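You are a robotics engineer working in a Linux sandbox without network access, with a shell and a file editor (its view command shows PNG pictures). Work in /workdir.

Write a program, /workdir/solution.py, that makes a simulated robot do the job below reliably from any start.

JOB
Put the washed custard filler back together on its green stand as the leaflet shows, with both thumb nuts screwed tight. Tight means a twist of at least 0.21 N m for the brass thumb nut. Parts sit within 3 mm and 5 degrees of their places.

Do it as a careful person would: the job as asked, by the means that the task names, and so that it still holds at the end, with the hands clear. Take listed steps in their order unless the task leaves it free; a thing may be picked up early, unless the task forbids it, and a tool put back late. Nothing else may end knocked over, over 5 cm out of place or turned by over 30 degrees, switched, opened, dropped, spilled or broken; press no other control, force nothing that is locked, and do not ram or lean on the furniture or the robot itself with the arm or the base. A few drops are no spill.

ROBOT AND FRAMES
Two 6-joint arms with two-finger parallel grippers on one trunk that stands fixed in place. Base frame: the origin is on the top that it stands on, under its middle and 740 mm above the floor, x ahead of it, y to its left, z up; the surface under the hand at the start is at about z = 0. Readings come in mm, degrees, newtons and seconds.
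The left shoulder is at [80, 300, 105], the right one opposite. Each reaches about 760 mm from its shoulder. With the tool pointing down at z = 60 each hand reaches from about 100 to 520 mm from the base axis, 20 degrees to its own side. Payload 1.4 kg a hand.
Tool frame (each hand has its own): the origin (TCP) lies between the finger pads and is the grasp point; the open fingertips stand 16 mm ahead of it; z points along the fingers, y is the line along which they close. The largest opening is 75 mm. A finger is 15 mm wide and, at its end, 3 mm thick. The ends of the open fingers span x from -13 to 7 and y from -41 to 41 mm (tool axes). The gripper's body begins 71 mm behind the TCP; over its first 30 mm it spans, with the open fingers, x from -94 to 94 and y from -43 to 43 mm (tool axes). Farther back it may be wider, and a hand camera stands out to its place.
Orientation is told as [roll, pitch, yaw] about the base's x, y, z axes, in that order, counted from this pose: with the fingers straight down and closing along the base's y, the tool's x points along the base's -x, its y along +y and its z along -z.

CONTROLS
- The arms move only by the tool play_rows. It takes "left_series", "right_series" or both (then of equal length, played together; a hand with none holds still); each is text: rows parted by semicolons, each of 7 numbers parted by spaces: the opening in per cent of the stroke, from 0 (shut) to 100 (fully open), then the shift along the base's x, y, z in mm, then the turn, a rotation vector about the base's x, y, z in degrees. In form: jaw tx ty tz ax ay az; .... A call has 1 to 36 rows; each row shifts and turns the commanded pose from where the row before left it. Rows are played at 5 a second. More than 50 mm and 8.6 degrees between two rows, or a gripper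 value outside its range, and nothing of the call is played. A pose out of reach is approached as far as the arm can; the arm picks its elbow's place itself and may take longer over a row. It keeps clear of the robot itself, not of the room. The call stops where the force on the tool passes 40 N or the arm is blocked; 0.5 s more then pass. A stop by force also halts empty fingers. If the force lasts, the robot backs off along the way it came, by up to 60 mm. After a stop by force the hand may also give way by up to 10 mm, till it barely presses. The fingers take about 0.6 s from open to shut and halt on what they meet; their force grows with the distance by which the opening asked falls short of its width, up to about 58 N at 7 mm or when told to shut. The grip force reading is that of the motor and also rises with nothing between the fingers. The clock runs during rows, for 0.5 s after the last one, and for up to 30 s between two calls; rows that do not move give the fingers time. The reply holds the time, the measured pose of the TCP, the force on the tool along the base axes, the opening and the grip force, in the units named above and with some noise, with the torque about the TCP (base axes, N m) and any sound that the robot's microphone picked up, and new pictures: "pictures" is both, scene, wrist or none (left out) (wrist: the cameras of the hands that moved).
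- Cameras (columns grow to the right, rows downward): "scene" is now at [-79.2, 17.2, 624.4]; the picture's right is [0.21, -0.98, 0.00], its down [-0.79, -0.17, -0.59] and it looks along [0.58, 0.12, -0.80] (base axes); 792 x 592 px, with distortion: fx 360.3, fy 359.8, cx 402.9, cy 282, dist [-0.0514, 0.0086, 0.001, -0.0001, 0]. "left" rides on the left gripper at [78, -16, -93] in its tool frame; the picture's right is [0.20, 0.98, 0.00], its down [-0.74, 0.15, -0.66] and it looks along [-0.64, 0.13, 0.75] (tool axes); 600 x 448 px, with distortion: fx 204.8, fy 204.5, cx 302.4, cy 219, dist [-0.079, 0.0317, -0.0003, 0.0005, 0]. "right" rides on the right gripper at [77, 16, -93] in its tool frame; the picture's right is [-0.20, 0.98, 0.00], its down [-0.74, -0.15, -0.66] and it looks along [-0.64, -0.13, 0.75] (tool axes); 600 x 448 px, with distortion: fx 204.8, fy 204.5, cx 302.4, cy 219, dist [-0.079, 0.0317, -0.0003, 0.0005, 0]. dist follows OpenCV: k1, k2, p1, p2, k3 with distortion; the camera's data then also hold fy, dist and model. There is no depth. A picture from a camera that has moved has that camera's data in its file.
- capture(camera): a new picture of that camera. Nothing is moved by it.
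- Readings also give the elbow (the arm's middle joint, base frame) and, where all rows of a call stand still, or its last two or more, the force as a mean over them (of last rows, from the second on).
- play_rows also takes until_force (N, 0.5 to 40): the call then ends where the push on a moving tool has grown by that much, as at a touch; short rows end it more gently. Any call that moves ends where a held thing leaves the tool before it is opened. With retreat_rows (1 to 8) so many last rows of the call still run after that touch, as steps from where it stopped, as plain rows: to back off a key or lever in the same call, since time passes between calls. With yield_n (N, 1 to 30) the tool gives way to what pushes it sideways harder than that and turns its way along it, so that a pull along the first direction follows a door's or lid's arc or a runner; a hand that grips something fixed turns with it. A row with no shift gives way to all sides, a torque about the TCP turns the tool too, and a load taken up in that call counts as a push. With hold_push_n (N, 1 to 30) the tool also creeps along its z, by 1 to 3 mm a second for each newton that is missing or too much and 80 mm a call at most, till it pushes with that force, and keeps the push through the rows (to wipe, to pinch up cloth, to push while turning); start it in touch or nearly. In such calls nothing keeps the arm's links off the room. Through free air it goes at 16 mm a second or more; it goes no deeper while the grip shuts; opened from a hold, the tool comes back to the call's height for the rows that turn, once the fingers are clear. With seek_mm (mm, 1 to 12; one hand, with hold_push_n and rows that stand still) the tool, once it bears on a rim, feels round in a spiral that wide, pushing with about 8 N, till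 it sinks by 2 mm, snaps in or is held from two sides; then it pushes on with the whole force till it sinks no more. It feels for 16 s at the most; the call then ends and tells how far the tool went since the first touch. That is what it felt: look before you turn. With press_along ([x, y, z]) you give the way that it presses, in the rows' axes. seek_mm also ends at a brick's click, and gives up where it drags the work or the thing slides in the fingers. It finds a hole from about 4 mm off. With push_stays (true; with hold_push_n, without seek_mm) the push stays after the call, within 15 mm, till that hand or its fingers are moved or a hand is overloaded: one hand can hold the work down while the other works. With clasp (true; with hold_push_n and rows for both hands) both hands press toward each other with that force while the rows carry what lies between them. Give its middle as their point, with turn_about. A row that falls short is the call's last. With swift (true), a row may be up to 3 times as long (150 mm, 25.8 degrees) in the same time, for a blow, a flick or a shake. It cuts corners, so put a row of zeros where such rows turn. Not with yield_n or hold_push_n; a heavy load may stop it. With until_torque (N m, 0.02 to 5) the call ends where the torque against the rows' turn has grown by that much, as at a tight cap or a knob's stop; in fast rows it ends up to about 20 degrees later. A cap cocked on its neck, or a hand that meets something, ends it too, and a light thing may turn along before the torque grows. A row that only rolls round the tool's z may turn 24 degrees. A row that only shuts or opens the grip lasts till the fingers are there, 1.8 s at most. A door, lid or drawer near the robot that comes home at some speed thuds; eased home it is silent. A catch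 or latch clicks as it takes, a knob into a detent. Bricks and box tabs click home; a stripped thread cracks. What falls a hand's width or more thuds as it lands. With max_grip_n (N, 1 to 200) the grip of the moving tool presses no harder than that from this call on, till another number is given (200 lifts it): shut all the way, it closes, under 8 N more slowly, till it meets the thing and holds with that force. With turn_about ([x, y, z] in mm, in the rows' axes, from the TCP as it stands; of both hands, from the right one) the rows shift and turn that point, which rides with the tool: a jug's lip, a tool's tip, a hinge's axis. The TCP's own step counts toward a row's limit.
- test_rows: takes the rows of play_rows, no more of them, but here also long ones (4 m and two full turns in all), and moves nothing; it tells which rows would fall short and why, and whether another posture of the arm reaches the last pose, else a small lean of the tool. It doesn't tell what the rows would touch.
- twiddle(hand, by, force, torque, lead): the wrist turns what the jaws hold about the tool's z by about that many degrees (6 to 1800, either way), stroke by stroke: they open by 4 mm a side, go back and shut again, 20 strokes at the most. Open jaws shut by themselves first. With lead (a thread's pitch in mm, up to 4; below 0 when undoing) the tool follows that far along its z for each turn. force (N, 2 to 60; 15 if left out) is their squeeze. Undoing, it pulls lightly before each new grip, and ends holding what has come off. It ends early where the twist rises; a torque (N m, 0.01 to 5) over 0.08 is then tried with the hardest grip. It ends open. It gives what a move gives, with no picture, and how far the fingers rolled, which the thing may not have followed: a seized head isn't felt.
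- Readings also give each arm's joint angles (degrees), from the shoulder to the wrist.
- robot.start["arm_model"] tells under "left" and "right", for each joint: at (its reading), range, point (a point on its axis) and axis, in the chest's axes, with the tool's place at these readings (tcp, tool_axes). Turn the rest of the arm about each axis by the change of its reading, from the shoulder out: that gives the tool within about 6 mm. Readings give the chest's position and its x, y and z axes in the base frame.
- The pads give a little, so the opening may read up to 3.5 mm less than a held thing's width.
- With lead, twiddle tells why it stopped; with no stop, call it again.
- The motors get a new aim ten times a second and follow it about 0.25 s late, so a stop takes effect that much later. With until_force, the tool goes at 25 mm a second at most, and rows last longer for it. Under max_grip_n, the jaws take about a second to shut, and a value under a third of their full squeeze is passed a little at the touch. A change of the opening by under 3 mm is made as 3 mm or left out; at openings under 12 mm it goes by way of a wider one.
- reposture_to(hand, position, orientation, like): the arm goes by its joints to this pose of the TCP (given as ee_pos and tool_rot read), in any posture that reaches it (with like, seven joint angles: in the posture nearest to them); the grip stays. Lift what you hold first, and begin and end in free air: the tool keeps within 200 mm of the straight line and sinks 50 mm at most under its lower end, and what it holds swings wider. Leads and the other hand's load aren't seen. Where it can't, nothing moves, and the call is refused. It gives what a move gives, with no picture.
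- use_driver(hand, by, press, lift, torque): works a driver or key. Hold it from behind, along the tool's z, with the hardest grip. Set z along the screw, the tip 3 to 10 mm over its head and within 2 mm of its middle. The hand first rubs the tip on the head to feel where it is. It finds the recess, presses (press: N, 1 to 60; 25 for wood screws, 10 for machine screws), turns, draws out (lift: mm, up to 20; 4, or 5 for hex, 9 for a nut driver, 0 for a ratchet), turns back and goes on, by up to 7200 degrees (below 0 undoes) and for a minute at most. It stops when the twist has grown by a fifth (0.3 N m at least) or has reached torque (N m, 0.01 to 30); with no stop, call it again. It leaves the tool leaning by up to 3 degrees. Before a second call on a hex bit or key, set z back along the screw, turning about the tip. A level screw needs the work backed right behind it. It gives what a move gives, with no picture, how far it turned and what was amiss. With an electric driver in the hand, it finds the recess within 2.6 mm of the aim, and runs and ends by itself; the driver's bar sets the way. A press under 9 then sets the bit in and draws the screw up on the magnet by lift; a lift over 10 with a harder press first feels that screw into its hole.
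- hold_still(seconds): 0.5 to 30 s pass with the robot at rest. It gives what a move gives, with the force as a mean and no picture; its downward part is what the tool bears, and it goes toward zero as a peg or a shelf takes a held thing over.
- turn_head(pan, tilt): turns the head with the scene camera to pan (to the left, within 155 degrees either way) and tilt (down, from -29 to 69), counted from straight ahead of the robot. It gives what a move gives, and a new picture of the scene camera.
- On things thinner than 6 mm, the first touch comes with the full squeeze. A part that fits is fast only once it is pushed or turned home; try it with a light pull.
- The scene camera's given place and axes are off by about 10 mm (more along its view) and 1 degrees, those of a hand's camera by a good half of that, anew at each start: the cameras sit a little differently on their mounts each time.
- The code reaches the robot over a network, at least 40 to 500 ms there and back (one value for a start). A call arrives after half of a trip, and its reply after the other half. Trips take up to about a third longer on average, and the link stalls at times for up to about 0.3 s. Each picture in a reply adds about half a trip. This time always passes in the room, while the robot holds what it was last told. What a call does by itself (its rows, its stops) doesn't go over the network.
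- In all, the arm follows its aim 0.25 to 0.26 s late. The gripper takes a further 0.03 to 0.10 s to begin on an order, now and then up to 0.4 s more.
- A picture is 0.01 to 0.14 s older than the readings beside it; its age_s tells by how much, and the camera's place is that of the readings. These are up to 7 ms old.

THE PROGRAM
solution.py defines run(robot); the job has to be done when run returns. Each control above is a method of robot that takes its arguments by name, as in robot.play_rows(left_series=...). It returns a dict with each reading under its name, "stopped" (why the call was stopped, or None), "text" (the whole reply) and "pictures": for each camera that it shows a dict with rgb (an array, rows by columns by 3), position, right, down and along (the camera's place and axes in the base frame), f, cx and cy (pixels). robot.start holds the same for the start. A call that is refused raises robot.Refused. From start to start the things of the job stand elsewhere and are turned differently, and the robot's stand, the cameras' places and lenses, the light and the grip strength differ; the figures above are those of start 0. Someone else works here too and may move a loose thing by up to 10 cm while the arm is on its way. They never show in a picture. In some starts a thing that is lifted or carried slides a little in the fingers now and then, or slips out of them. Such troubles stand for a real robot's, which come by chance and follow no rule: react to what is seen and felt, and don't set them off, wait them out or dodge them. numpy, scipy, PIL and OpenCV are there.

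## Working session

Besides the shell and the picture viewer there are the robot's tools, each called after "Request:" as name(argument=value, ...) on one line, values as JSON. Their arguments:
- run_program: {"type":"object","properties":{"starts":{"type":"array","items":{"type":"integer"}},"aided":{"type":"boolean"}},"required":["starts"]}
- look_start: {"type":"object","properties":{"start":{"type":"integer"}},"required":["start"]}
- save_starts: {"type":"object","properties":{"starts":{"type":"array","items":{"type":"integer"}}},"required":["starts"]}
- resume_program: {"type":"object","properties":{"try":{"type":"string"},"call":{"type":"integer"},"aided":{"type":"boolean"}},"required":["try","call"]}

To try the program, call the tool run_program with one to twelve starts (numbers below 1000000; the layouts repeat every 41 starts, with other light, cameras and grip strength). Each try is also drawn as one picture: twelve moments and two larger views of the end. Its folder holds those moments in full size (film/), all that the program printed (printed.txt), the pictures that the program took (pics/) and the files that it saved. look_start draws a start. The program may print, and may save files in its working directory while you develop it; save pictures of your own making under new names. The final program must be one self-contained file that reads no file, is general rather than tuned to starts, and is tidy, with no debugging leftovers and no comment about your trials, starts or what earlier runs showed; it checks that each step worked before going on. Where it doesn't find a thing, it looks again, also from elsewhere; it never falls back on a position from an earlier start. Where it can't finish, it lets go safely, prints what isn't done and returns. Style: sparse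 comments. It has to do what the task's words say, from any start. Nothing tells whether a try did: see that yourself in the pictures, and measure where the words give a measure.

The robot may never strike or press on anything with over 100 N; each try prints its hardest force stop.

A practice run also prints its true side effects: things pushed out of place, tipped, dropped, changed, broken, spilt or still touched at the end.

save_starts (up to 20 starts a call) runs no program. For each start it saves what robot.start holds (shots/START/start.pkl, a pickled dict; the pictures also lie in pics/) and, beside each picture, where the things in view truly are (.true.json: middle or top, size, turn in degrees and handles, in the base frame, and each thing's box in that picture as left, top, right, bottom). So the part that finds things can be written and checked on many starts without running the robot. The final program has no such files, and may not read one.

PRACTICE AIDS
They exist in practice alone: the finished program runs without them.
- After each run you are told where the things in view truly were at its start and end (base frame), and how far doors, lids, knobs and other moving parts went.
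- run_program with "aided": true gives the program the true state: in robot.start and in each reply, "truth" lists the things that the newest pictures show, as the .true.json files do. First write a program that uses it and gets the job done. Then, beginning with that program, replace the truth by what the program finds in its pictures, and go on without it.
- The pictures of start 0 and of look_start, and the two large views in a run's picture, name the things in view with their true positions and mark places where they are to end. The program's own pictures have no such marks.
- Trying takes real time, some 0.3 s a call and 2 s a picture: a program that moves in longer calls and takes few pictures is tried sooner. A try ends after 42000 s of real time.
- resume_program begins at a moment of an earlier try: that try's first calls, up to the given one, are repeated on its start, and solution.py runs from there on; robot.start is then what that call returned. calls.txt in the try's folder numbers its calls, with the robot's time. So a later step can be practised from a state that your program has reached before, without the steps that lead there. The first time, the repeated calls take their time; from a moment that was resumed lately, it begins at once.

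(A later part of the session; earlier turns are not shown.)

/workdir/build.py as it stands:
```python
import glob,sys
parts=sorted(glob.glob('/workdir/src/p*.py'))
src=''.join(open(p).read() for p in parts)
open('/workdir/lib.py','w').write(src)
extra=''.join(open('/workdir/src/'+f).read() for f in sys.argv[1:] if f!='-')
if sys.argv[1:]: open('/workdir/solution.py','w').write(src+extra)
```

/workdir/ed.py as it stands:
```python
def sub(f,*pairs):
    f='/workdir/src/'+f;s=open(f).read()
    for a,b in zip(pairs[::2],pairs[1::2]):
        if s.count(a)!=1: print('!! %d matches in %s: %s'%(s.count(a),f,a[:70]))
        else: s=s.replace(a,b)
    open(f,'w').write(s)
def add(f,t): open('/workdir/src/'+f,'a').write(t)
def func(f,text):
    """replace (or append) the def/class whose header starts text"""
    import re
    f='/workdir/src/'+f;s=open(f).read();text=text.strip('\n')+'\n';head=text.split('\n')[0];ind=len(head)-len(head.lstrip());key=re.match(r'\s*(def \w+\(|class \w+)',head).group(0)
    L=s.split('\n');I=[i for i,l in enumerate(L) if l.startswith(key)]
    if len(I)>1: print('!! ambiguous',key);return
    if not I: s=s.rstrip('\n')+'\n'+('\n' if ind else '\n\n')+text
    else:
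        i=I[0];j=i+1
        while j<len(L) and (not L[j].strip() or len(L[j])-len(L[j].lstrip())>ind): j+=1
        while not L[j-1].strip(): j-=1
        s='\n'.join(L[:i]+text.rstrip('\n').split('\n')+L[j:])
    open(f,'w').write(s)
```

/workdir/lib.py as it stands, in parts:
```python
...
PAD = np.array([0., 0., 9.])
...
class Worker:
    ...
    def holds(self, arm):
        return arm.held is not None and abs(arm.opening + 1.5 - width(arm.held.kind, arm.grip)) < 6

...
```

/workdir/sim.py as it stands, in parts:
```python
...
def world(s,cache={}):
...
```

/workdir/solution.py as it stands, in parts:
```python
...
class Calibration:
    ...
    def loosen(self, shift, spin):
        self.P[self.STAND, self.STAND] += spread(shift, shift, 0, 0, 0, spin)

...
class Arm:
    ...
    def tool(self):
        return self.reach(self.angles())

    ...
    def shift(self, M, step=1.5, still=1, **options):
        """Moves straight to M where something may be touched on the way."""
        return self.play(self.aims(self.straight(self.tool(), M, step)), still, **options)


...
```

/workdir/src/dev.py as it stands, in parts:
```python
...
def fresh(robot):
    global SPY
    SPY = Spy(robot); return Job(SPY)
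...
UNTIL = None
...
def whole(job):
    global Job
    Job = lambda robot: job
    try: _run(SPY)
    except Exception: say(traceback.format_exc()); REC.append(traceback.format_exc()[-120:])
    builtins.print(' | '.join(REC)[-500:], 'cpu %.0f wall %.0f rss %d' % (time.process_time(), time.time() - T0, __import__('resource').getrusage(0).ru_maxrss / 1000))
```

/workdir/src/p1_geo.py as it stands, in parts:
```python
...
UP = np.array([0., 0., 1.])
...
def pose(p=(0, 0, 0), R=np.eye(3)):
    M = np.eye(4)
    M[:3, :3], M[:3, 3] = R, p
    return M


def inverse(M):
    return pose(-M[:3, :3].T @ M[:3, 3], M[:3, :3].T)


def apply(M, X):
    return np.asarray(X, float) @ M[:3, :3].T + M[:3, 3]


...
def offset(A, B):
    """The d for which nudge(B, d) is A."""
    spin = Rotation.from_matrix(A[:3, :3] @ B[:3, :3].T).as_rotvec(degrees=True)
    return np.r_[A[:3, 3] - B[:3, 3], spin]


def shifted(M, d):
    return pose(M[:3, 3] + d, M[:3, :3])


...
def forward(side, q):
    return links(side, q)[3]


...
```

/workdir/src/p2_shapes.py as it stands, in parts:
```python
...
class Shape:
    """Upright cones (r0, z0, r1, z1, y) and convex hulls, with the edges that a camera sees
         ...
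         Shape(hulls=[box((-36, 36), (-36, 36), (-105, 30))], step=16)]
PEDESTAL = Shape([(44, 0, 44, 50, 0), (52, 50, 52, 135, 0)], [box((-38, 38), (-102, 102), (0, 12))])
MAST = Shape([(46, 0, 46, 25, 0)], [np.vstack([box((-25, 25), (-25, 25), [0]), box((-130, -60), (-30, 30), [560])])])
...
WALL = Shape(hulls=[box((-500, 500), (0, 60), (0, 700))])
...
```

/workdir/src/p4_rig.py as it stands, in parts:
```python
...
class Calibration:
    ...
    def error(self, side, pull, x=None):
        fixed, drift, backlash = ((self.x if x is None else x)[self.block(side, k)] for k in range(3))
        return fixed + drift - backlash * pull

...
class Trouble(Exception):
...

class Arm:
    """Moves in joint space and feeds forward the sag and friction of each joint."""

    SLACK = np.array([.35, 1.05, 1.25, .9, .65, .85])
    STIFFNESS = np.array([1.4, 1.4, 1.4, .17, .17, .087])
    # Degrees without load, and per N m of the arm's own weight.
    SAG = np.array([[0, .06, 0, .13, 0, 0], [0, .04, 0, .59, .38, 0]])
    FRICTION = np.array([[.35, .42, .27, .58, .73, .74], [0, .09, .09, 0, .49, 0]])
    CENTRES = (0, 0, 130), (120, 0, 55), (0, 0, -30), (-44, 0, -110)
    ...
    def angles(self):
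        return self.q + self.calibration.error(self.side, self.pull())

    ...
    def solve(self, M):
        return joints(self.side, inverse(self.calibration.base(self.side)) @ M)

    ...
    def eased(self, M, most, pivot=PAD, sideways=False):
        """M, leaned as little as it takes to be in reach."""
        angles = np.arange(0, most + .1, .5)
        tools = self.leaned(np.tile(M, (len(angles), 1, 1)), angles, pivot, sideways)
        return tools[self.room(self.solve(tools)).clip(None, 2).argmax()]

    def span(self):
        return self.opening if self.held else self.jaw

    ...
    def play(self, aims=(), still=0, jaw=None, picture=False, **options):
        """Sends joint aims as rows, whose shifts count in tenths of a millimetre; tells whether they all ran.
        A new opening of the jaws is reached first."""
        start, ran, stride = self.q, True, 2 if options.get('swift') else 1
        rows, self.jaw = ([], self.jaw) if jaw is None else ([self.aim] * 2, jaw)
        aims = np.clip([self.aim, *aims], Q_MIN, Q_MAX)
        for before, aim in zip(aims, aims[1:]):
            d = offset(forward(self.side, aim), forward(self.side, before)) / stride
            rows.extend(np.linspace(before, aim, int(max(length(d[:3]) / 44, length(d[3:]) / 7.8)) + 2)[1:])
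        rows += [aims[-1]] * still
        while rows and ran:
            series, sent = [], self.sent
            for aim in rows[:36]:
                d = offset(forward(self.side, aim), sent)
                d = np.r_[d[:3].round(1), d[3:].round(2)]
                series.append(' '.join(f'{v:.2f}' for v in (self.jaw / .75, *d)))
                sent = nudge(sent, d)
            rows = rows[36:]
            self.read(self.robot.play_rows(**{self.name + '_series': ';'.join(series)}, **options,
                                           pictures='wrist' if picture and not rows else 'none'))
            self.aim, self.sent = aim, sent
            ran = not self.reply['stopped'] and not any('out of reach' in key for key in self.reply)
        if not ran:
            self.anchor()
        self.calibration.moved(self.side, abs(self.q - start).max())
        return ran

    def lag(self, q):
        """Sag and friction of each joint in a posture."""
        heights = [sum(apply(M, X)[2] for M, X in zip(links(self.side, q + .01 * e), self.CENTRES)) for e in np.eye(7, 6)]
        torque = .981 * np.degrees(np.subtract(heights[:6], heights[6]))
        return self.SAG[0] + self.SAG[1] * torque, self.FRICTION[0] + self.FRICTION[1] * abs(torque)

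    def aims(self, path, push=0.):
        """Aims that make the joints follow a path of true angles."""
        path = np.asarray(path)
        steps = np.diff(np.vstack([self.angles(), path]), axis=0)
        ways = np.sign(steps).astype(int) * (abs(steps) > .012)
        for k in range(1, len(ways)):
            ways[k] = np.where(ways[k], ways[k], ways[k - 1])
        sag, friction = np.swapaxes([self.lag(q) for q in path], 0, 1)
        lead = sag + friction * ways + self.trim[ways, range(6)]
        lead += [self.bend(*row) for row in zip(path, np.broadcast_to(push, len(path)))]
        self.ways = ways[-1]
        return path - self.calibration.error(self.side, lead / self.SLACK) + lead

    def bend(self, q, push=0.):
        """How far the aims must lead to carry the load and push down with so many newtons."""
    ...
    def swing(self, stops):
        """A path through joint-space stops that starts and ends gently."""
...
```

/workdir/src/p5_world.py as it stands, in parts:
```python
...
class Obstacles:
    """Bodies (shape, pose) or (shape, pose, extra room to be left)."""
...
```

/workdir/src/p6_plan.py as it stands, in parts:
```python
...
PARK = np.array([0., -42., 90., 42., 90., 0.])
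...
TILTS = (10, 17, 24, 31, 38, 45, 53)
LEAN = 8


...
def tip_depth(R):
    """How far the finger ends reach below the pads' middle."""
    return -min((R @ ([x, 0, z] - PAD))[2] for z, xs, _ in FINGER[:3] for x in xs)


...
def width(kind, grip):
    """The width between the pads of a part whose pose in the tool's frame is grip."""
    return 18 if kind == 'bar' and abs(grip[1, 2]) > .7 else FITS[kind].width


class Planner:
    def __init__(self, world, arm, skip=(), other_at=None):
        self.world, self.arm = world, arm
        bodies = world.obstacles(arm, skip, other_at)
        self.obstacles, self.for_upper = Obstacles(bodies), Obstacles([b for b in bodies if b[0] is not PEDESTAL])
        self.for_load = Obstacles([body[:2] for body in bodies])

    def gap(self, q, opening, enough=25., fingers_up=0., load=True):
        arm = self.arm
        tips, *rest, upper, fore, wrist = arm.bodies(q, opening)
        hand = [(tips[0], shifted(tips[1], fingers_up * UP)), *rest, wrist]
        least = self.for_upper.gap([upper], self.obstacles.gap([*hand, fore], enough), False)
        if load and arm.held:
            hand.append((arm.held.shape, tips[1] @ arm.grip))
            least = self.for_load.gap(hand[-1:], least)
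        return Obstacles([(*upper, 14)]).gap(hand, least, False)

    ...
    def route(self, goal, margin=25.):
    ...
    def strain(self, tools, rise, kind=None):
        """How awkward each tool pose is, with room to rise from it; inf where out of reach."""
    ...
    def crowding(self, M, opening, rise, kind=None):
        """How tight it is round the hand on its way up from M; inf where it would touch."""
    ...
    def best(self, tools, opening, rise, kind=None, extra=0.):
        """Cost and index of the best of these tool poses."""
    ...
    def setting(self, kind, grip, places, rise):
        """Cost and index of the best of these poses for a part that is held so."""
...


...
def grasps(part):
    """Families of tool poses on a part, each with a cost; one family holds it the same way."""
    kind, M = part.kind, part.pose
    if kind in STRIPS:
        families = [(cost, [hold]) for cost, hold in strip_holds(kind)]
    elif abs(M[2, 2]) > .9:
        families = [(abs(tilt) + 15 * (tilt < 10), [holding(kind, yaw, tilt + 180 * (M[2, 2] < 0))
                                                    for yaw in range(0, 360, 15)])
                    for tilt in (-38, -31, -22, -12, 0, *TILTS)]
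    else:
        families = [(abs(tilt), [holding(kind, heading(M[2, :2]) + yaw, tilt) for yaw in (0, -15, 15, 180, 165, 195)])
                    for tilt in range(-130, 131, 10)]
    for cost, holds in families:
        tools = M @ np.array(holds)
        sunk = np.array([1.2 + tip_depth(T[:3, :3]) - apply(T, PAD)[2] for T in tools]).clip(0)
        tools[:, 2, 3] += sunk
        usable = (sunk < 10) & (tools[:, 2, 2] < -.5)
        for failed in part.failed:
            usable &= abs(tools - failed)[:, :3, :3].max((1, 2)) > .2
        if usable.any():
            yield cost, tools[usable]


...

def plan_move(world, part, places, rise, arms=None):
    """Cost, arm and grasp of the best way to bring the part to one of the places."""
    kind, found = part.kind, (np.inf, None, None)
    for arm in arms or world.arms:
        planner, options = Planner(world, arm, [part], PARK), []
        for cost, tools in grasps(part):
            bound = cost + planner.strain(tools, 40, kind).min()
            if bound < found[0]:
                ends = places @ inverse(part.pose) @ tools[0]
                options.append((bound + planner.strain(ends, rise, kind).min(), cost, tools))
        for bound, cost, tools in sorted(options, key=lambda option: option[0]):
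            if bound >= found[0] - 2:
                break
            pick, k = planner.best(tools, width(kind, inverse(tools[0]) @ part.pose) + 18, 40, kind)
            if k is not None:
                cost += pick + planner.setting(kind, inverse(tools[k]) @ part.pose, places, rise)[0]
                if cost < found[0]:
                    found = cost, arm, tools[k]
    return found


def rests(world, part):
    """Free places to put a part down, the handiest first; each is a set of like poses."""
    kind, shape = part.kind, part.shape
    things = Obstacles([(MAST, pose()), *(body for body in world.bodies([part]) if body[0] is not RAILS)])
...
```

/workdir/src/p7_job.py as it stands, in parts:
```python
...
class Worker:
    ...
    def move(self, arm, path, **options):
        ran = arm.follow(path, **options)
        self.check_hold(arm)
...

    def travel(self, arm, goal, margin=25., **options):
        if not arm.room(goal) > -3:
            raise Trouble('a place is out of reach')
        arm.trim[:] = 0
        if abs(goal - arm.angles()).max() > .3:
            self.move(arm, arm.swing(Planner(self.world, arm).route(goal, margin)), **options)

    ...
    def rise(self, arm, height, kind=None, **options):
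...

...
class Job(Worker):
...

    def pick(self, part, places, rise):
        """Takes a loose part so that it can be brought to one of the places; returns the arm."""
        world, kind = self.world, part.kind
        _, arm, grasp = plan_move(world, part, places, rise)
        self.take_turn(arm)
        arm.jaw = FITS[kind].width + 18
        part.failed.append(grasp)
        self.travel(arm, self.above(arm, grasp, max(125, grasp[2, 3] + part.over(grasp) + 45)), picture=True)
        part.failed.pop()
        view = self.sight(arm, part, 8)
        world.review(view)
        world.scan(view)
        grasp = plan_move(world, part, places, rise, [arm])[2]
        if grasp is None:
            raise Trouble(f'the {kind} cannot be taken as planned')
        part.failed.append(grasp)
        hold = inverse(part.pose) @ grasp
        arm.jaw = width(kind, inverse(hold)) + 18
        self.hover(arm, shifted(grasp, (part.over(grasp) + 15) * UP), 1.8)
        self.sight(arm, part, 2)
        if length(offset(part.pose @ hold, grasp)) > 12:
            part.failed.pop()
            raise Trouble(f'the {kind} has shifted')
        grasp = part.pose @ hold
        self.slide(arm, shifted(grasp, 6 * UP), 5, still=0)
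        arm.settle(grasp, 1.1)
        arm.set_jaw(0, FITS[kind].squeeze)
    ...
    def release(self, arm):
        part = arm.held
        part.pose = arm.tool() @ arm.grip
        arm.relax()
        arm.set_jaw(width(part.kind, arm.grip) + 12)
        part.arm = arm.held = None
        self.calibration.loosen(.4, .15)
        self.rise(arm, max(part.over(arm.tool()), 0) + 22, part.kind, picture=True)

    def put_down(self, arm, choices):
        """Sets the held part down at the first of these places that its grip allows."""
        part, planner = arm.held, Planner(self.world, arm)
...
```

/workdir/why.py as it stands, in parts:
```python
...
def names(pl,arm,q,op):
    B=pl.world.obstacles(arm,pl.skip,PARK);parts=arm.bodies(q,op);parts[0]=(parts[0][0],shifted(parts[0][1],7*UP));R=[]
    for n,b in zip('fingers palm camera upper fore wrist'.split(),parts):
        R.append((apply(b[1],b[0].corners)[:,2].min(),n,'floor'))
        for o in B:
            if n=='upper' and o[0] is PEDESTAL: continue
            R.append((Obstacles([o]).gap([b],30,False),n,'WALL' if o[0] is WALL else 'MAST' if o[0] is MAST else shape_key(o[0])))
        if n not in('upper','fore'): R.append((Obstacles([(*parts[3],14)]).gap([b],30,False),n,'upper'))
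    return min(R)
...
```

```bash
cd /workdir && cp -r src src_old54 && cat > /tmp/e1.py <<'E'
from ed import *
sub('p2_shapes.py',"PEDESTAL = Shape([(44, 0, 44, 50, 0), (52, 50, 52, 135, 0)]","PEDESTAL = Shape([(44, 0, 44, 60, 0), (52, 60, 52, 135, 0)]")
func('p5_world.py','''
    def obstacles(self, arm, skip, other_at, guard):
        """What an arm has to keep off, with room for the guard that keeps the robot clear of itself."""
        other = self.arms[arm is self.arms[0]].bodies(other_at)
        things = [(shape, M, guard * (shape is PEDESTAL)) for shape, M in self.bodies([arm.held, *skip])]
        return [*things, *((*body, guard + 15) for body in other), (MAST, pose(), .7 * guard),
                (WALL, pose([300, self.bound, 0]))]
''')
sub('p6_plan.py',"LEAN = 8\n","LEAN, GUARD = 8, 20\n",
"""skip=(), other_at=None):
        self.world, self.arm = world, arm
        bodies = world.obstacles(arm, skip, other_at)""","""skip=(), other_at=None, guard=GUARD):
        self.world, self.arm, self.guard = world, arm, guard
        bodies = world.obstacles(arm, skip, other_at, guard)""",
"Obstacles([(*upper, 14)])","Obstacles([(*upper, self.guard - 6)])")
func('p6_plan.py','''
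def plan_move(world, part, places, rise, arms=None):
    """Cost, arm and grasp of the best way to bring the part to one of the places."""
    kind, found = part.kind, (np.inf, None, None)
    for guard, arm in product((GUARD, 0), arms or world.arms):
        taker, setter = (Planner(world, arm, [part], PARK, room) for room in (guard, GUARD))
        options = []
        for cost, tools in grasps(part):
            cost += 4 * (GUARD - guard)
            if cost < found[0]:
                bound = cost + taker.strain(tools, 40, kind).min()
                if bound < found[0]:
                    ends = places @ inverse(part.pose) @ tools[0]
                    options.append((bound + setter.strain(ends, rise, kind).min(), cost, tools))
        for bound, cost, tools in sorted(options, key=lambda option: option[0]):
            if bound >= found[0] - 2:
                break
            pick, k = taker.best(tools, width(kind, inverse(tools[0]) @ part.pose) + 18, 40, kind)
            if k is not None:
                cost += pick + setter.setting(kind, inverse(tools[k]) @ part.pose, places, rise)[0]
                if cost < found[0]:
                    found = cost, arm, tools[k]
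    return found
''')
sub('p4_rig.py','''    def lag(self, q):''','''    def allowed(self, tools, opening):
        """Whether the robot would take the hand straight through these poses."""
        stops = [self.sent, *(forward(self.side, self.solve(M) - self.calibration.error(self.side, 0)) for M in tools)]
        series = ';'.join(row(opening, offset(b, a)) for a, b in zip(stops, stops[1:]))
        return 'fall short' not in self.robot.test_rows(**{self.name + '_series': series})['text']

    def lag(self, q):''',
"series.append(' '.join(f'{v:.2f}' for v in (self.jaw / .75, *d)))","series.append(row(self.jaw, d))",
'''class Arm:''','''def row(opening, step):
    return ' '.join(f'{v:.2f}' for v in (opening / .75, *step))


class Arm:''',"self.bend(*row) for row in zip","self.bend(*step) for step in zip")
sub('p7_job.py',"""            self.move(arm, arm.swing(Planner(self.world, arm).route(goal, margin)), **options)""",
"""            planner = max((Planner(self.world, arm, guard=guard) for guard in (GUARD, 0)),
                          key=lambda option: min(option.gap(q, arm.span(), 4) for q in (arm.angles(), goal)))
            self.move(arm, arm.swing(planner.route(goal, margin)), **options)""",
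"""        grasp = plan_move(world, part, places, rise, [arm])[2]
        if grasp is None:
            raise Trouble(f'the {kind} cannot be taken as planned')
        part.failed.append(grasp)
        hold = inverse(part.pose) @ grasp
        arm.jaw = width(kind, inverse(hold)) + 18
""","""        grasp = self.choose_grasp(arm, part, places, rise)
        hold = inverse(part.pose) @ grasp
""",
"""    def pick(self, part""","""    def choose_grasp(self, arm, part, places, rise):
        for _ in range(16):
            grasp = plan_move(self.world, part, places, rise, [arm])[2]
            if grasp is None:
                break
            part.failed.append(grasp)
            arm.jaw = width(part.kind, inverse(grasp) @ part.pose) + 18
            roomy = Planner(self.world, arm, [part]).crowding(grasp, arm.jaw, 40, part.kind) < np.inf
            if roomy or arm.allowed([arm.eased(shifted(grasp, 40 * UP), 2 * LEAN), grasp], arm.jaw):
                return grasp
        raise Trouble(f'the {part.kind} cannot be taken as planned')

    def pick(self, part""")
E
./py /tmp/e1.py; sed -i 's/pl.world.obstacles(arm,pl.skip,PARK)/pl.world.obstacles(arm,pl.skip,PARK,0)/; s/(\*parts\[3\],14)/(*parts[3],-6)/' why.py
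(python t3.py 2 11 24 27 0 & python t3.py 13 36 10 22 ; wait); python why.py 22:bar 23:bar; python tab.py 22 23 | grep -E "==|bar|plate|stand|gasket"
```

```text
13 gas:R57(10/0) bar:L131(-0) pla:R43(17/-0) bar:R53(28/0) 8s
2 gas:L81(17/66) noz:L137(-12) pla:R59(31/-0) bar:R70(45/-0) 9s
11 gas:R78(35/-66) noz:L137(-12) pla:R56(28/-0) bar:R93(38/44) 8s
36 gas:L81(17/66) bar:L138(-12) pla:R73(38/-12) nut:R112(24) bar:R86(45/15) 9s
24 gas:R76(35/-66) noz:L135(-12) pla:R53(28/-0) bar:R71(35/0) 8s
10 gas:L63(10/-30) pla:L72(24/-0) nut:R132(31) bar:relay0R(-0/0) 8s
27 gas:L69(28/-66) noz:L142(40) pla:L55(28/-0) bar:R83(45/-58) 7s
0 gas:L65(24/66) pla:R50(28/0) bar:R56(38/0) 7s
22 gas:L65(10/0) noz:L57(-12) pla:L69(24/-0) BAR! 79s
22:bar [ 518. -149.   16.] lean 45 near [('plate', 395, -110)]
   left 155
      (4, 'fingers', 'floor', '96/58f', 38, 38, [47, 52, 69, 16, 103, -76])
      (4, 'fingers', 'floor', '96/44f', 39, 39, [48, 53, 67, 17, 104, -75])
      (4, 'fingers', 'floor', '96/30f', 40, 37, [50, 54, 64, 18, 105, -74])
      (4, 'fingers', 'floor', '96/-58f', 14, -2, [58, 69, 36, 34, 111, -68])
   right 91
      (4, 'fingers', 'floor', '90/58f', 51, 51, [36, 41, 86, 20, 123, -41])
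      (4, 'fingers', 'floor', '90/44f', 51, 51, [35, 38, 90, 17, 123, -41])
      (4, 'fingers', 'floor', '90/30f', 52, 52, [34, 36, 95, 15, 122, -42])
      (4, 'fingers', 'floor', '90/15f', 52, 52, [33, 33, 99, 13, 122, -43])
23:bar [ 525. -415.   16.] lean 43 near [('plate', 395, -410)]
   right 209
      (4, 'fingers', 'floor', '97/58f', 21, 21, [-11, 20, 126, -12, 94, 94])
      (4, 'fingers', 'floor', '97/44f', 23, 23, [-13, 20, 126, -12, 92, 92])
      (4, 'fingers', 'floor', '97/30f', 24, 24, [-15, 19, 126, -12, 90, 90])
      (4, 'fingers', 'floor', '97/15f', 26, 26, [-18, 20, 126, -12, 89, 89])
== 22
   amber barrel [516, 384, 31] [43, 43, 62] -22.0 0 [0.0, 62.0] 
   amber barrel [139, 405, 31] [43, 43, 62] 166.0 0 [0.0, 62.0] 
   amber barrel [357, 684, 31] [43, 43, 62] -48.0 0 [0.0, 62.0] 
   blue gasket [305, -110, 18] [272, 52, 4] -90.0 0 [16.0, 20.0] 
   clamp plate [395, -110, 19] [272, 52, 6] -90.0 0 [16.0, 22.0] 
   custard filler stand [375, 202, 84] [280, 110, 168] -88.0 0 [0.0, 168.0] 
   wooden push bar [518, -149, 16] [200, 28, 18] -118.0 45 [0.0, 33.0] 
== 23
   amber barrel [288, 362, 31] [43, 43, 62] 28.0 0 [0.0, 62.0] 
   amber barrel [256, -89, 31] [43, 43, 62] -6.0 0 [0.0, 62.0] 
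   amber barrel [522, -183, 31] [43, 43, 62] -95.0 0 [0.0, 62.0] 
   blue gasket [305, -410, 18] [272, 52, 4] -90.0 0 [16.0, 20.0] 
   clamp plate [395, -410, 19] [272, 52, 6] -90.0 0 [16.0, 22.0] 
   custard filler stand [372, -113, 84] [280, 110, 168] -90.0 0 [0.0, 168.0] 
   wooden push bar [525, -415, 16] [200, 28, 18] -106.0 43 [0.0, 32.0] 
```

```bash
cd /workdir && cat > /tmp/e1.py <<'E'
from ed import *
sub('p6_plan.py',"""        sunk = np.array([1.2 + tip_depth(T[:3, :3]) - apply(T, PAD)[2] for T in tools]).clip(0)
""","""        aside = abs(tools[:, 2, 1]) * (width(kind, inverse(holds[0])) / 2 + 12)
        sunk = (aside + [1.2 + tip_depth(T[:3, :3]) - apply(T, PAD)[2] for T in tools]).clip(0)
""")
E
./py /tmp/e1.py; (python t3.py 22 19 1 & python t3.py 23 8 27; wait)
```

```text
23 gas:R57(-17/12) pla:R50(-17/-0) bar:R38(97/44f) 7s
22 gas:L65(10/0) noz:L57(-12) pla:L69(24/-0) bar:L45(96/44f) 7s
8 gas:R47(10/0) pla:R37(17/-0) bar:R48(24/0) 7s
19 gas:R55(10/0) pla:R44(17/-0) bar:R36(36/44f) 7s
27 gas:L69(28/-66) noz:L142(40) pla:L55(28/-0) bar:R83(45/-58) 6s
1 gas:R53(10/0) noz:relay8L(110) bar:L83(-22) pla:R42(17/-0) bar:R59(28/-0) 8s
```

```bash
cd /workdir && cat > /tmp/e1.py <<'E'
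from ed import *
sub('p7_job.py',"""        self.calibration.loosen(.4, .15)
        self.rise(arm, max(part.over""","""        self.calibration.loosen(.4, .15)
        if abs(arm.tool()[2, 1]) > .5:
            # One finger is under the part.
            arm.shift(arm.tool() @ pose(-42 * UP), 6)
        self.rise(arm, max(part.over""")
E
./py /tmp/e1.py; cat > src/x0.py <<'E'

def run(robot):
    global VERBOSE, UNTIL, CAP
    VERBOSE = False; UNTIL = None; CAP = 5400
    whole(fresh(robot))
E
python build.py dev.py x0.py && python -c "
import solution" && echo ok; du -sh runs; df -h /workdir | tail -1
```

```text
ok
3.6G	runs
/dev/vda        252G  5.4G   76G   7% /
```

Request:
run_program(starts=[1,2,5,6,8,13,17,19,22,36], aided=true)

```text
start 1: the program ran to its end; ended at 283 s after 94 calls; force stops 0; side effects: none; picture: runs/054_start1/film.png
truly, at the start (base frame, mm): custard filler stand middle [292.0, -48.0, 84.0], turned -91.0 degrees; white nozzle middle [113.0, 49.0, 26.0], turned 99.0 degrees; white nozzle middle [277.0, 525.0, 13.0], turned 39.0 degrees; blue gasket middle [255.0, -360.0, 18.0], turned -90.0 degrees; red valve middle [245.0, 320.0, 42.0], turned -90.0 degrees; red valve middle [245.0, 250.0, 42.0], turned -90.0 degrees; red valve middle [245.0, 180.0, 42.0], turned -90.0 degrees; amber barrel middle [143.0, 225.0, 31.0], turned 39.0 degrees; amber barrel middle [532.0, 378.0, 31.0], turned 48.0 degrees; amber barrel middle [461.0, 158.0, 31.0], turned 75.0 degrees; clamp plate middle [345.0, -360.0, 19.0], turned -90.0 degrees; wooden push bar middle [425.0, -210.0, 9.0], turned 75.0 degrees; black piston middle [450.0, -44.0, 44.0], turned -107.0 degrees; black piston middle [457.0, 36.0, 44.0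], turned 154.0 degrees; black piston middle [152.0, -172.0, 44.0], turned 22.0 degrees; brass thumb nut middle [181.0, 39.0, 9.0], turned -82.0 degrees
truly, at the end (base frame, mm): custard filler stand middle [292.0, -48.0, 84.0], turned -91.0 degrees; white nozzle middle [292.0, -48.0, 74.0], turned 54.0 degrees; white nozzle middle [157.0, 338.0, 26.0], turned 76.0 degrees; white nozzle middle [291.0, -124.0, 74.0], turned 86.0 degrees; blue gasket middle [293.0, -48.0, 82.0], turned 89.0 degrees; red valve middle [245.0, 320.0, 42.0], turned -90.0 degrees; red valve middle [245.0, 250.0, 42.0], turned -90.0 degrees; red valve middle [245.0, 180.0, 42.0], turned -90.0 degrees; amber barrel middle [143.0, 225.0, 31.0], turned 39.0 degrees; amber barrel middle [532.0, 378.0, 31.0], turned 48.0 degrees; amber barrel middle [461.0, 158.0, 31.0], turned 75.0 degrees; clamp plate middle [345.0, -360.0, 19.0], turned -90.0 degrees; wooden push bar middle [425.0, -210.0, 9.0], turned 75.0 degrees; black piston middle [450.0, -44.0, 44.0], turned -107.0 degrees; black piston middle [457.0, 36.0, 44.0], turned 154.0 degrees; black piston middle [152.0, -172.0, 44.0], turned 22.0 degrees
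om over the place | 81 no room over the place | 82 no room over the place | 83 no room over the place | 84 no room over the place | 85 no room over the place | 86 no room over the place | 87 no room over the place | 88 no room over the place | 89 no room over the place | 90 no room over the place | 91 no room over the place | 92 no room over the place | 93 no room over the place | 93 Giving up: too many tries have failed | 94 Not done: 1 x nozzle not in place, 3 x valve not in place, 3 x barrel  cpu 51 wall 396 rss 256

start 2: the program ran to its end; ended at 322 s after 94 calls; force stops 0; side effects: none; picture: runs/054_start2/film.png
truly, at the start (base frame, mm): custard filler stand middle [357.0, 86.0, 84.0], turned -92.0 degrees; white nozzle middle [233.0, 226.0, 26.0], turned 178.0 degrees; white nozzle middle [151.0, 276.0, 26.0], turned -92.0 degrees; white nozzle middle [153.0, 427.0, 26.0], turned 143.0 degrees; blue gasket middle [305.0, -210.0, 18.0], turned -90.0 degrees; red valve middle [295.0, 470.0, 42.0], turned -90.0 degrees; red valve middle [295.0, 400.0, 42.0], turned -90.0 degrees; red valve middle [295.0, 330.0, 42.0], turned -90.0 degrees; amber barrel middle [523.0, 273.0, 31.0], turned 100.0 degrees; amber barrel middle [408.0, 291.0, 31.0], turned 145.0 degrees; amber barrel middle [164.0, 549.0, 31.0], turned 98.0 degrees; clamp plate middle [395.0, -210.0, 19.0], turned -90.0 degrees; wooden push bar middle [549.0, -74.0, 9.0], turned 88.0 degrees; black piston middle [154.0, 171.0, 44.0], turned 138.0 degrees; black piston middle [534.0, 140.0, 44.0], turned -143.0 degrees; black piston middle [122.0, -38.0, 44.0], turned 20.0 degrees
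truly, at the end (base frame, mm): custard filler stand middle [357.0, 86.0, 84.0], turned -92.0 degrees; white nozzle middle [357.0, 86.0, 74.0], turned 146.0 degrees; white nozzle middle [151.0, 276.0, 26.0], turned -92.0 degrees; white nozzle middle [360.0, 162.0, 74.0], turned 88.0 degrees; blue gasket middle [357.0, 86.0, 82.0], turned -92.0 degrees; red valve middle [295.0, 470.0, 42.0], turned -90.0 degrees; red valve middle [295.0, 400.0, 42.0], turned -90.0 degrees; red valve middle [295.0, 330.0, 42.0], turned -90.0 degrees; amber barrel middle [523.0, 273.0, 31.0], turned 100.0 degrees; amber barrel middle [408.0, 291.0, 31.0], turned 145.0 degrees; amber barrel middle [164.0, 549.0, 31.0], turned 98.0 degrees; clamp plate middle [395.0, -210.0, 19.0], turned -90.0 degrees; wooden push bar middle [549.0, -74.0, 9.0], turned 88.0 degrees; black piston middle [154.0, 171.0, 44.0], turned 138.0 degrees; black piston middle [534.0, 140.0, 44.0], turned -143.0 degrees; black piston middle [122.0, -38.0, 44.0], turned 20.0 degrees
the place | 86 no room over the place | 87 no room over the place | 88 no room over the place | 89 no way to bring the nozzle | 93 no room over the place | 93 no room over the place | 93 no room over the place | 93 no room over the place | 93 no room over the place | 93 no room over the place | 93 no room over the place | 93 no way to bring the nozzle | 94 no room over the place | 94 Giving up: too many tries have failed | 94 Not done: 1 x nozzle not in place, 3 x valve not in place, 3 x barrel  cpu 83 wall 468 rss 256

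start 5: the program ran to its end; ended at 1414 s after 525 calls; force stops 0; side effects: none; picture: runs/054_start5/film.png
truly, at the start (base frame, mm): custard filler stand middle [363.0, -80.0, 84.0], turned -83.0 degrees; white nozzle middle [272.0, 320.0, 26.0], turned 9.0 degrees; white nozzle middle [523.0, 111.0, 26.0], turned -87.0 degrees; white nozzle middle [172.0, 212.0, 26.0], turned -100.0 degrees; blue gasket middle [305.0, -410.0, 18.0], turned -90.0 degrees; red valve middle [295.0, 270.0, 42.0], turned -90.0 degrees; red valve middle [295.0, 200.0, 42.0], turned -90.0 degrees; red valve middle [295.0, 130.0, 42.0], turned -90.0 degrees; amber barrel middle [454.0, 262.0, 31.0], turned -55.0 degrees; amber barrel middle [161.0, -4.0, 31.0], turned 7.0 degrees; amber barrel middle [338.0, 359.0, 31.0], turned 129.0 degrees; clamp plate middle [395.0, -410.0, 19.0], turned -90.0 degrees; wooden push bar middle [534.0, -420.0, 20.0], turned -142.0 degrees; black piston middle [492.0, -150.0, 44.0], turned -108.0 degrees; black piston middle [493.0, -285.0, 44.0], turned 105.0 degrees; black piston middle [230.0, -249.0, 44.0], turned 3.0 degrees
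truly, at the end (base frame, mm): custard filler stand middle [362.0, -80.0, 84.0], turned -83.0 degrees; blue gasket middle [363.0, -80.0, 82.0], turned -83.0 degrees; amber barrel middle [353.0, -4.0, 115.0], turned -108.0 degrees; amber barrel middle [372.0, -156.0, 115.0], turned -16.0 degrees; amber barrel middle [362.0, -81.0, 115.0], turned 61.0 degrees; clamp plate middle [363.0, -80.0, 149.0], turned 97.0 degrees; wooden push bar middle [361.0, -80.0, 197.0], turned -83.0 degrees; black piston middle [371.0, -156.0, 163.0], turned -146.0 degrees; black piston middle [352.0, -5.0, 162.0], turned 157.0 degrees; black piston middle [362.0, -80.0, 162.0], turned 71.0 degrees; brass thumb nut middle [347.0, 41.0, 160.0], turned 171.0 degrees; brass thumb nut middle [378.0, -201.0, 160.0], turned -48.0 degrees
525 The filler is together and both nuts are tight. cpu 59 wall 2889 rss 273

start 6: the program ran to its end; ended at 1360 s after 520 calls; force stops 0; side effects: none; picture: runs/054_start6/film.png
truly, at the start (base frame, mm): custard filler stand middle [365.0, 200.0, 84.0], turned -90.0 degrees; white nozzle middle [422.0, 428.0, 26.0], turned 77.0 degrees; white nozzle middle [229.0, 407.0, 26.0], turned -180.0 degrees; white nozzle middle [321.0, 684.0, 26.0], turned 118.0 degrees; blue gasket middle [305.0, -110.0, 18.0], turned -90.0 degrees; red valve middle [295.0, 570.0, 42.0], turned -90.0 degrees; red valve middle [295.0, 500.0, 42.0], turned -90.0 degrees; red valve middle [295.0, 430.0, 42.0], turned -90.0 degrees; amber barrel middle [437.0, 593.0, 31.0], turned 86.0 degrees; amber barrel middle [229.0, 330.0, 31.0], turned 39.0 degrees; amber barrel middle [468.0, 332.0, 31.0], turned 52.0 degrees; clamp plate middle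 [395.0, -110.0, 19.0], turned -90.0 degrees; wooden push bar middle [468.0, 53.0, 9.0], turned 84.0 degrees; black piston middle [456.0, 526.0, 44.0], turned 127.0 degrees; black piston middle [231.0, 176.0, 44.0], turned 16.0 degrees; black piston middle [147.0, 149.0, 44.0], turned 83.0 degrees
truly, at the end (base frame, mm): custard filler stand middle [365.0, 200.0, 84.0], turned -90.0 degrees; blue gasket middle [365.0, 201.0, 82.0], turned -90.0 degrees; amber barrel middle [365.0, 125.0, 115.0], turned -15.0 degrees; amber barrel middle [365.0, 200.0, 115.0], turned -22.0 degrees; amber barrel middle [365.0, 277.0, 115.0], turned -8.0 degrees; clamp plate middle [365.0, 200.0, 149.0], turned -90.0 degrees; wooden push bar middle [364.0, 200.0, 197.0], turned 90.0 degrees; black piston middle [365.0, 201.0, 162.0], turned 83.0 degrees; black piston middle [364.0, 277.0, 163.0], turned 31.0 degrees; black piston middle [365.0, 125.0, 162.0], turned 69.0 degrees; brass thumb nut middle [365.0, 78.0, 160.0], turned -117.0 degrees; brass thumb nut middle [365.0, 322.0, 160.0], turned 177.0 degrees
87 the nozzle is not where it was | 177 the barrel cannot be taken as planned | 520 The filler is together and both nuts are tight. cpu 64 wall 2836 rss 274

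start 8: the program ran to its end; ended at 1622 s after 650 calls; force stops 0; side effects: none; picture: runs/054_start8/film.png
truly, at the start (base frame, mm): custard filler stand middle [277.0, -158.0, 84.0], turned -175.0 degrees; white nozzle middle [83.0, 153.0, 26.0], turned -104.0 degrees; white nozzle middle [543.0, 11.0, 26.0], turned 174.0 degrees; white nozzle middle [387.0, 76.0, 13.0], turned -56.0 degrees; blue gasket middle [305.0, -410.0, 18.0], turned -90.0 degrees; red valve middle [295.0, 270.0, 42.0], turned -90.0 degrees; red valve middle [295.0, 200.0, 42.0], turned -90.0 degrees; red valve middle [295.0, 130.0, 42.0], turned -90.0 degrees; amber barrel middle [399.0, 359.0, 31.0], turned -28.0 degrees; amber barrel middle [579.0, 169.0, 31.0], turned 169.0 degrees; amber barrel middle [150.0, 45.0, 31.0], turned -55.0 degrees; clamp plate middle [395.0, -410.0, 19.0], turned -90.0 degrees; wooden push bar middle [558.0, -466.0, 9.0], turned -168.0 degrees; black piston middle [531.0, -186.0, 44.0], turned 20.0 degrees; black piston middle [208.0, -299.0, 44.0], turned -40.0 degrees; black piston middle [469.0, -86.0, 44.0], turned 0.0 degrees
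truly, at the end (base frame, mm): custard filler stand middle [277.0, -158.0, 84.0], turned -175.0 degrees; blue gasket middle [277.0, -159.0, 82.0], turned 5.0 degrees; amber barrel middle [276.0, -159.0, 115.0], turned -114.0 degrees; amber barrel middle [352.0, -151.0, 115.0], turned 129.0 degrees; amber barrel middle [201.0, -166.0, 115.0], turned -94.0 degrees; clamp plate middle [277.0, -159.0, 149.0], turned 5.0 degrees; wooden push bar middle [276.0, -159.0, 197.0], turned -175.0 degrees; black piston middle [201.0, -166.0, 163.0], turned 40.0 degrees; black piston middle [276.0, -159.0, 163.0], turned -66.0 degrees; black piston middle [352.0, -152.0, 162.0], turned 20.0 degrees; brass thumb nut middle [156.0, -170.0, 160.0], turned -96.0 degrees; brass thumb nut middle [398.0, -147.0, 160.0], turned -29.0 degrees
582 the piston is not where it was | 622 the bar is not in the fingers | 650 The filler is together and both nuts are tight. cpu 70 wall 3426 rss 275

start 13: the program ran to its end; ended at 669 s after 222 calls; force stops 0; side effects: none; picture: runs/054_start13/film.png
truly, at the start (base frame, mm): custard filler stand middle [248.0, 20.0, 84.0], turned 97.0 degrees; white nozzle middle [487.0, 134.0, 26.0], turned -140.0 degrees; white nozzle middle [400.0, 86.0, 26.0], turned 59.0 degrees; white nozzle middle [523.0, 287.0, 26.0], turned -31.0 degrees; blue gasket middle [255.0, -310.0, 18.0], turned -90.0 degrees; red valve middle [245.0, 370.0, 42.0], turned -90.0 degrees; red valve middle [245.0, 300.0, 42.0], turned -90.0 degrees; red valve middle [245.0, 230.0, 42.0], turned -90.0 degrees; amber barrel middle [247.0, 468.0, 31.0], turned 81.0 degrees; amber barrel middle [425.0, 411.0, 31.0], turned -80.0 degrees;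 amber barrel middle [157.0, 259.0, 31.0], turned -53.0 degrees; clamp plate middle [345.0, -310.0, 19.0], turned -90.0 degrees; wooden push bar middle [490.0, -97.0, 25.0], turned -91.0 degrees; black piston middle [110.0, 129.0, 44.0], turned -35.0 degrees; black piston middle [422.0, -41.0, 44.0], turned -26.0 degrees; black piston middle [420.0, -160.0, 44.0], turned -40.0 degrees
truly, at the end (base frame, mm): custard filler stand middle [248.0, 20.0, 84.0], turned 97.0 degrees; white nozzle middle [238.0, 95.0, 74.0], turned 37.0 degrees; blue gasket middle [248.0, 20.0, 82.0], turned -83.0 degrees; red valve middle [238.0, 96.0, 95.0], turned -157.0 degrees; amber barrel middle [248.0, 19.0, 115.0], turned 24.0 degrees; amber barrel middle [257.0, -55.0, 115.0], turned -148.0 degrees; amber barrel middle [157.0, 259.0, 31.0], turned -53.0 degrees; clamp plate middle [345.0, -310.0, 19.0], turned -90.0 degrees; wooden push bar middle [490.0, -97.0, 25.0], turned -91.0 degrees; black piston middle [110.0, 129.0, 44.0], turned -35.0 degrees; black piston middle [422.0, -41.0, 44.0], turned -26.0 degrees; black piston middle [420.0, -160.0, 44.0], turned -40.0 degrees; brass thumb nut middle [494.0, -78.0, 9.0], turned -178.0 degrees; brass thumb nut middle [104.0, -96.0, 9.0], turned 97.0 degrees
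 206 no room over the place | 208 no room over the place | 210 no room over the place | 212 no room over the place | 213 no room over the place | 214 no room over the place | 215 no room over the place | 216 no room over the place | 217 no room over the place | 218 no room over the place | 219 no room over the place | 220 no room over the place | 221 no way to bring the barrel | 221 Giving up: too many tries have failed | 222 Not done: 1 x barrel not in place, 1 x plate not in place, 2 x nut not cpu 74 wall 773 rss 258

start 17: the program ran to its end; ended at 1431 s after 561 calls; force stops 0; side effects: none; picture: runs/054_start17/film.png
truly, at the start (base frame, mm): custard filler stand middle [360.0, -107.0, 84.0], turned -87.0 degrees; white nozzle middle [614.0, 206.0, 26.0], turned -69.0 degrees; white nozzle middle [223.0, -14.0, 26.0], turned -93.0 degrees; white nozzle middle [207.0, -99.0, 26.0], turned 46.0 degrees; blue gasket middle [305.0, -410.0, 18.0], turned -90.0 degrees; red valve middle [295.0, 270.0, 42.0], turned -90.0 degrees; red valve middle [295.0, 200.0, 42.0], turned -90.0 degrees; red valve middle [295.0, 130.0, 42.0], turned -90.0 degrees; amber barrel middle [437.0, 352.0, 31.0], turned -78.0 degrees; amber barrel middle [525.0, 101.0, 31.0], turned 148.0 degrees; amber barrel middle [514.0, 203.0, 31.0], turned 155.0 degrees; clamp plate middle [395.0, -410.0, 19.0], turned -90.0 degrees; wooden push bar middle [463.0, -301.0, 19.0], turned -83.0 degrees; black piston middle [378.0, 79.0, 44.0], turned -90.0 degrees; black piston middle [545.0, -180.0, 44.0], turned 116.0 degrees; black piston middle [194.0, -338.0, 44.0], turned 159.0 degrees
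truly, at the end (base frame, mm): custard filler stand middle [359.0, -108.0, 84.0], turned -87.0 degrees; blue gasket middle [359.0, -107.0, 82.0], turned -87.0 degrees; amber barrel middle [354.0, -31.0, 115.0], turned -149.0 degrees; amber barrel middle [358.0, -107.0, 115.0], turned 122.0 degrees; amber barrel middle [363.0, -182.0, 115.0], turned 113.0 degrees; clamp plate middle [359.0, -108.0, 149.0], turned 93.0 degrees; wooden push bar middle [359.0, -108.0, 197.0], turned 93.0 degrees; black piston middle [355.0, -31.0, 163.0], turned -42.0 degrees; black piston middle [359.0, -107.0, 163.0], turned 135.0 degrees; black piston middle [363.0, -183.0, 163.0], turned -121.0 degrees; brass thumb nut middle [366.0, -229.0, 160.0], turned -48.0 degrees; brass thumb nut middle [352.0, 14.0, 160.0], turned 59.0 degrees
561 The filler is together and both nuts are tight. cpu 62 wall 3181 rss 274

start 19: the program ran to its end; ended at 1533 s after 599 calls; force stops 0; side effects: none; picture: runs/054_start19/film.png
truly, at the start (base frame, mm): custard filler stand middle [298.0, -38.0, 84.0], turned 93.0 degrees; white nozzle middle [464.0, 424.0, 26.0], turned -157.0 degrees; white nozzle middle [166.0, -20.0, 26.0], turned -78.0 degrees; white nozzle middle [595.0, 287.0, 26.0], turned -98.0 degrees; blue gasket middle [255.0, -360.0, 18.0], turned -90.0 degrees; red valve middle [245.0, 320.0, 42.0], turned -90.0 degrees; red valve middle [245.0, 250.0, 42.0], turned -90.0 degrees; red valve middle [245.0, 180.0, 42.0], turned -90.0 degrees; amber barrel middle [238.0, 405.0, 31.0], turned 138.0 degrees; amber barrel middle [376.0, 396.0, 31.0], turned 140.0 degrees; amber barrel middle [489.0, 252.0, 31.0], turned 117.0 degrees; clamp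 plate middle [345.0, -360.0, 19.0], turned -90.0 degrees; wooden push bar middle [468.0, -285.0, 14.0], turned -82.0 degrees; black piston middle [405.0, 28.0, 44.0], turned -23.0 degrees; black piston middle [142.0, -107.0, 44.0], turned 174.0 degrees; black piston middle [433.0, 148.0, 44.0], turned -4.0 degrees
truly, at the end (base frame, mm): custard filler stand middle [298.0, -38.0, 84.0], turned 93.0 degrees; blue gasket middle [298.0, -38.0, 82.0], turned 94.0 degrees; amber barrel middle [293.0, 38.0, 115.0], turned 81.0 degrees; amber barrel middle [302.0, -114.0, 115.0], turned 69.0 degrees; amber barrel middle [298.0, -37.0, 115.0], turned 60.0 degrees; clamp plate middle [298.0, -38.0, 149.0], turned 93.0 degrees; wooden push bar middle [297.0, -38.0, 197.0], turned -87.0 degrees; black piston middle [302.0, -113.0, 162.0], turned -81.0 degrees; black piston middle [298.0, -37.0, 162.0], turned 180.0 degrees; black piston middle [293.0, 39.0, 162.0], turned -31.0 degrees; brass thumb nut middle [291.0, 83.0, 160.0], turned -40.0 degrees; brass thumb nut middle [306.0, -160.0, 160.0], turned -161.0 degrees
567 a straight move is out of reach | 572 the bar is not in its place | 599 The filler is together and both nuts are tight. cpu 69 wall 3398 rss 277

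start 22: the program ran to its end; ended at 2555 s after 923 calls; force stops 0; side effects: filler bar is still touched; picture: runs/054_start22/film.png
truly, at the start (base frame, mm): custard filler stand middle [375.0, 202.0, 84.0], turned -88.0 degrees; white nozzle middle [175.0, 315.0, 26.0], turned 73.0 degrees; white nozzle middle [190.0, 519.0, 26.0], turned -27.0 degrees; white nozzle middle [541.0, 568.0, 26.0], turned 64.0 degrees; blue gasket middle [305.0, -110.0, 18.0], turned -90.0 degrees; red valve middle [295.0, 570.0, 42.0], turned -90.0 degrees; red valve middle [295.0, 500.0, 42.0], turned -90.0 degrees; red valve middle [295.0, 430.0, 42.0], turned -90.0 degrees; amber barrel middle [516.0, 384.0, 31.0], turned -22.0 degrees; amber barrel middle [139.0, 405.0, 31.0], turned 166.0 degrees; amber barrel middle [357.0, 684.0, 31.0], turned -48.0 degrees; clamp plate middle [395.0, -110.0, 19.0], turned -90.0 degrees; wooden push bar middle [518.0, -149.0, 16.0], turned -118.0 degrees; black piston middle [482.0, 469.0, 44.0], turned -150.0 degrees; black piston middle [490.0, 233.0, 44.0], turned 168.0 degrees; black piston middle [276.0, 298.0, 44.0], turned 3.0 degrees
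truly, at the end (base frame, mm): custard filler stand middle [375.0, 202.0, 84.0], turned -88.0 degrees; blue gasket middle [375.0, 202.0, 82.0], turned -88.0 degrees; amber barrel middle [375.0, 201.0, 115.0], turned -50.0 degrees; amber barrel middle [371.0, 278.0, 115.0], turned 18.0 degrees; amber barrel middle [377.0, 125.0, 115.0], turned 179.0 degrees; clamp plate middle [375.0, 201.0, 149.0], turned -88.0 degrees; wooden push bar middle [375.0, 199.0, 215.0], turned -88.0 degrees; black piston middle [375.0, 202.0, 162.0], turned -178.0 degrees; black piston middle [372.0, 277.0, 163.0], turned 108.0 degrees; black piston middle [377.0, 123.0, 164.0], turned 49.0 degrees; brass thumb nut middle [371.0, 323.0, 160.0], turned -161.0 degrees; brass thumb nut middle [379.0, 80.0, 160.0], turned -2.0 degrees; leaflet middle [656.0, 176.0, 133.0], turned -90.0 degrees
112 the nozzle is not where it was | 554 the bar is not in the fingers | 607 the bar is not in its place | 666 the bar does not go in | 712 the bar does not go in | 761 the bar does not go in | 811 the bar does not go in | 861 the bar does not go in | 909 the bar does not go in | P: raise RuntimeError('cap')
                                               ^^^^^^^^^^^^^^^^^^^^^^^^^
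RuntimeError: cap
 cpu 117 wall 5404 rss 278

start 36: the program ran to its end; ended at 1359 s after 343 calls; force stops 0; side effects: none; picture: runs/054_start36/film.png
truly, at the start (base frame, mm): custard filler stand middle [368.0, 117.0, 84.0], turned -88.0 degrees; white nozzle middle [148.0, 194.0, 26.0], turned 87.0 degrees; white nozzle middle [418.0, 470.0, 26.0], turned -175.0 degrees; white nozzle middle [247.0, 429.0, 26.0], turned 10.0 degrees; blue gasket middle [305.0, -210.0, 18.0], turned -90.0 degrees; red valve middle [295.0, 470.0, 42.0], turned -90.0 degrees; red valve middle [295.0, 400.0, 42.0], turned -90.0 degrees; red valve middle [295.0, 330.0, 42.0], turned -90.0 degrees; amber barrel middle [472.0, 574.0, 31.0], turned -146.0 degrees; amber barrel middle [151.0, 297.0, 31.0], turned -30.0 degrees; amber barrel middle [482.0, 185.0, 31.0], turned 71.0 degrees; clamp plate middle [395.0, -210.0, 19.0], turned -90.0 degrees; wooden push bar middle [534.0, -212.0, 9.0], turned 89.0 degrees; black piston middle [494.0, 270.0, 44.0], turned 160.0 degrees; black piston middle [423.0, 331.0, 44.0], turned 178.0 degrees; black piston middle [267.0, -7.0, 44.0], turned -1.0 degrees
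truly, at the end (base frame, mm): custard filler stand middle [368.0, 117.0, 84.0], turned -88.0 degrees; white nozzle middle [370.0, 41.0, 74.0], turned 103.0 degrees; blue gasket middle [368.0, 117.0, 82.0], turned -88.0 degrees; red valve middle [371.0, 41.0, 95.0], turned 167.0 degrees; amber barrel middle [368.0, 118.0, 115.0], turned 126.0 degrees; amber barrel middle [151.0, 297.0, 31.0], turned -30.0 degrees; amber barrel middle [364.0, 194.0, 115.0], turned 43.0 degrees; clamp plate middle [395.0, -210.0, 19.0], turned -90.0 degrees; wooden push bar middle [534.0, -212.0, 9.0], turned 89.0 degrees; black piston middle [494.0, 270.0, 44.0], turned 160.0 degrees; black piston middle [423.0, 331.0, 44.0], turned 178.0 degrees; black piston middle [267.0, -7.0, 44.0], turned -1.0 degrees; brass thumb nut middle [164.0, 76.0, 9.0], turned -163.0 degrees; brass thumb nut middle [75.0, 173.0, 9.0], turned 30.0 degrees
 to look from | 210 the left hand has nowhere to look from | 214 the barrel is not where it was | 224 the barrel is not where it was | 245 a barrel is not to be found | 267 a barrel is not to be found | 291 a barrel is not to be found | 302 the barrel is not where it was | 323 a barrel is not to be found | 332 the barrel is not where it was | 342 the barrel is not where it was | 342 Giving up: too many tries have failed | 343 Not done: 1 x barrel not in place, 1 x plate not in place, 2 x nut not cpu 230 wall 1413 rss 255
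```

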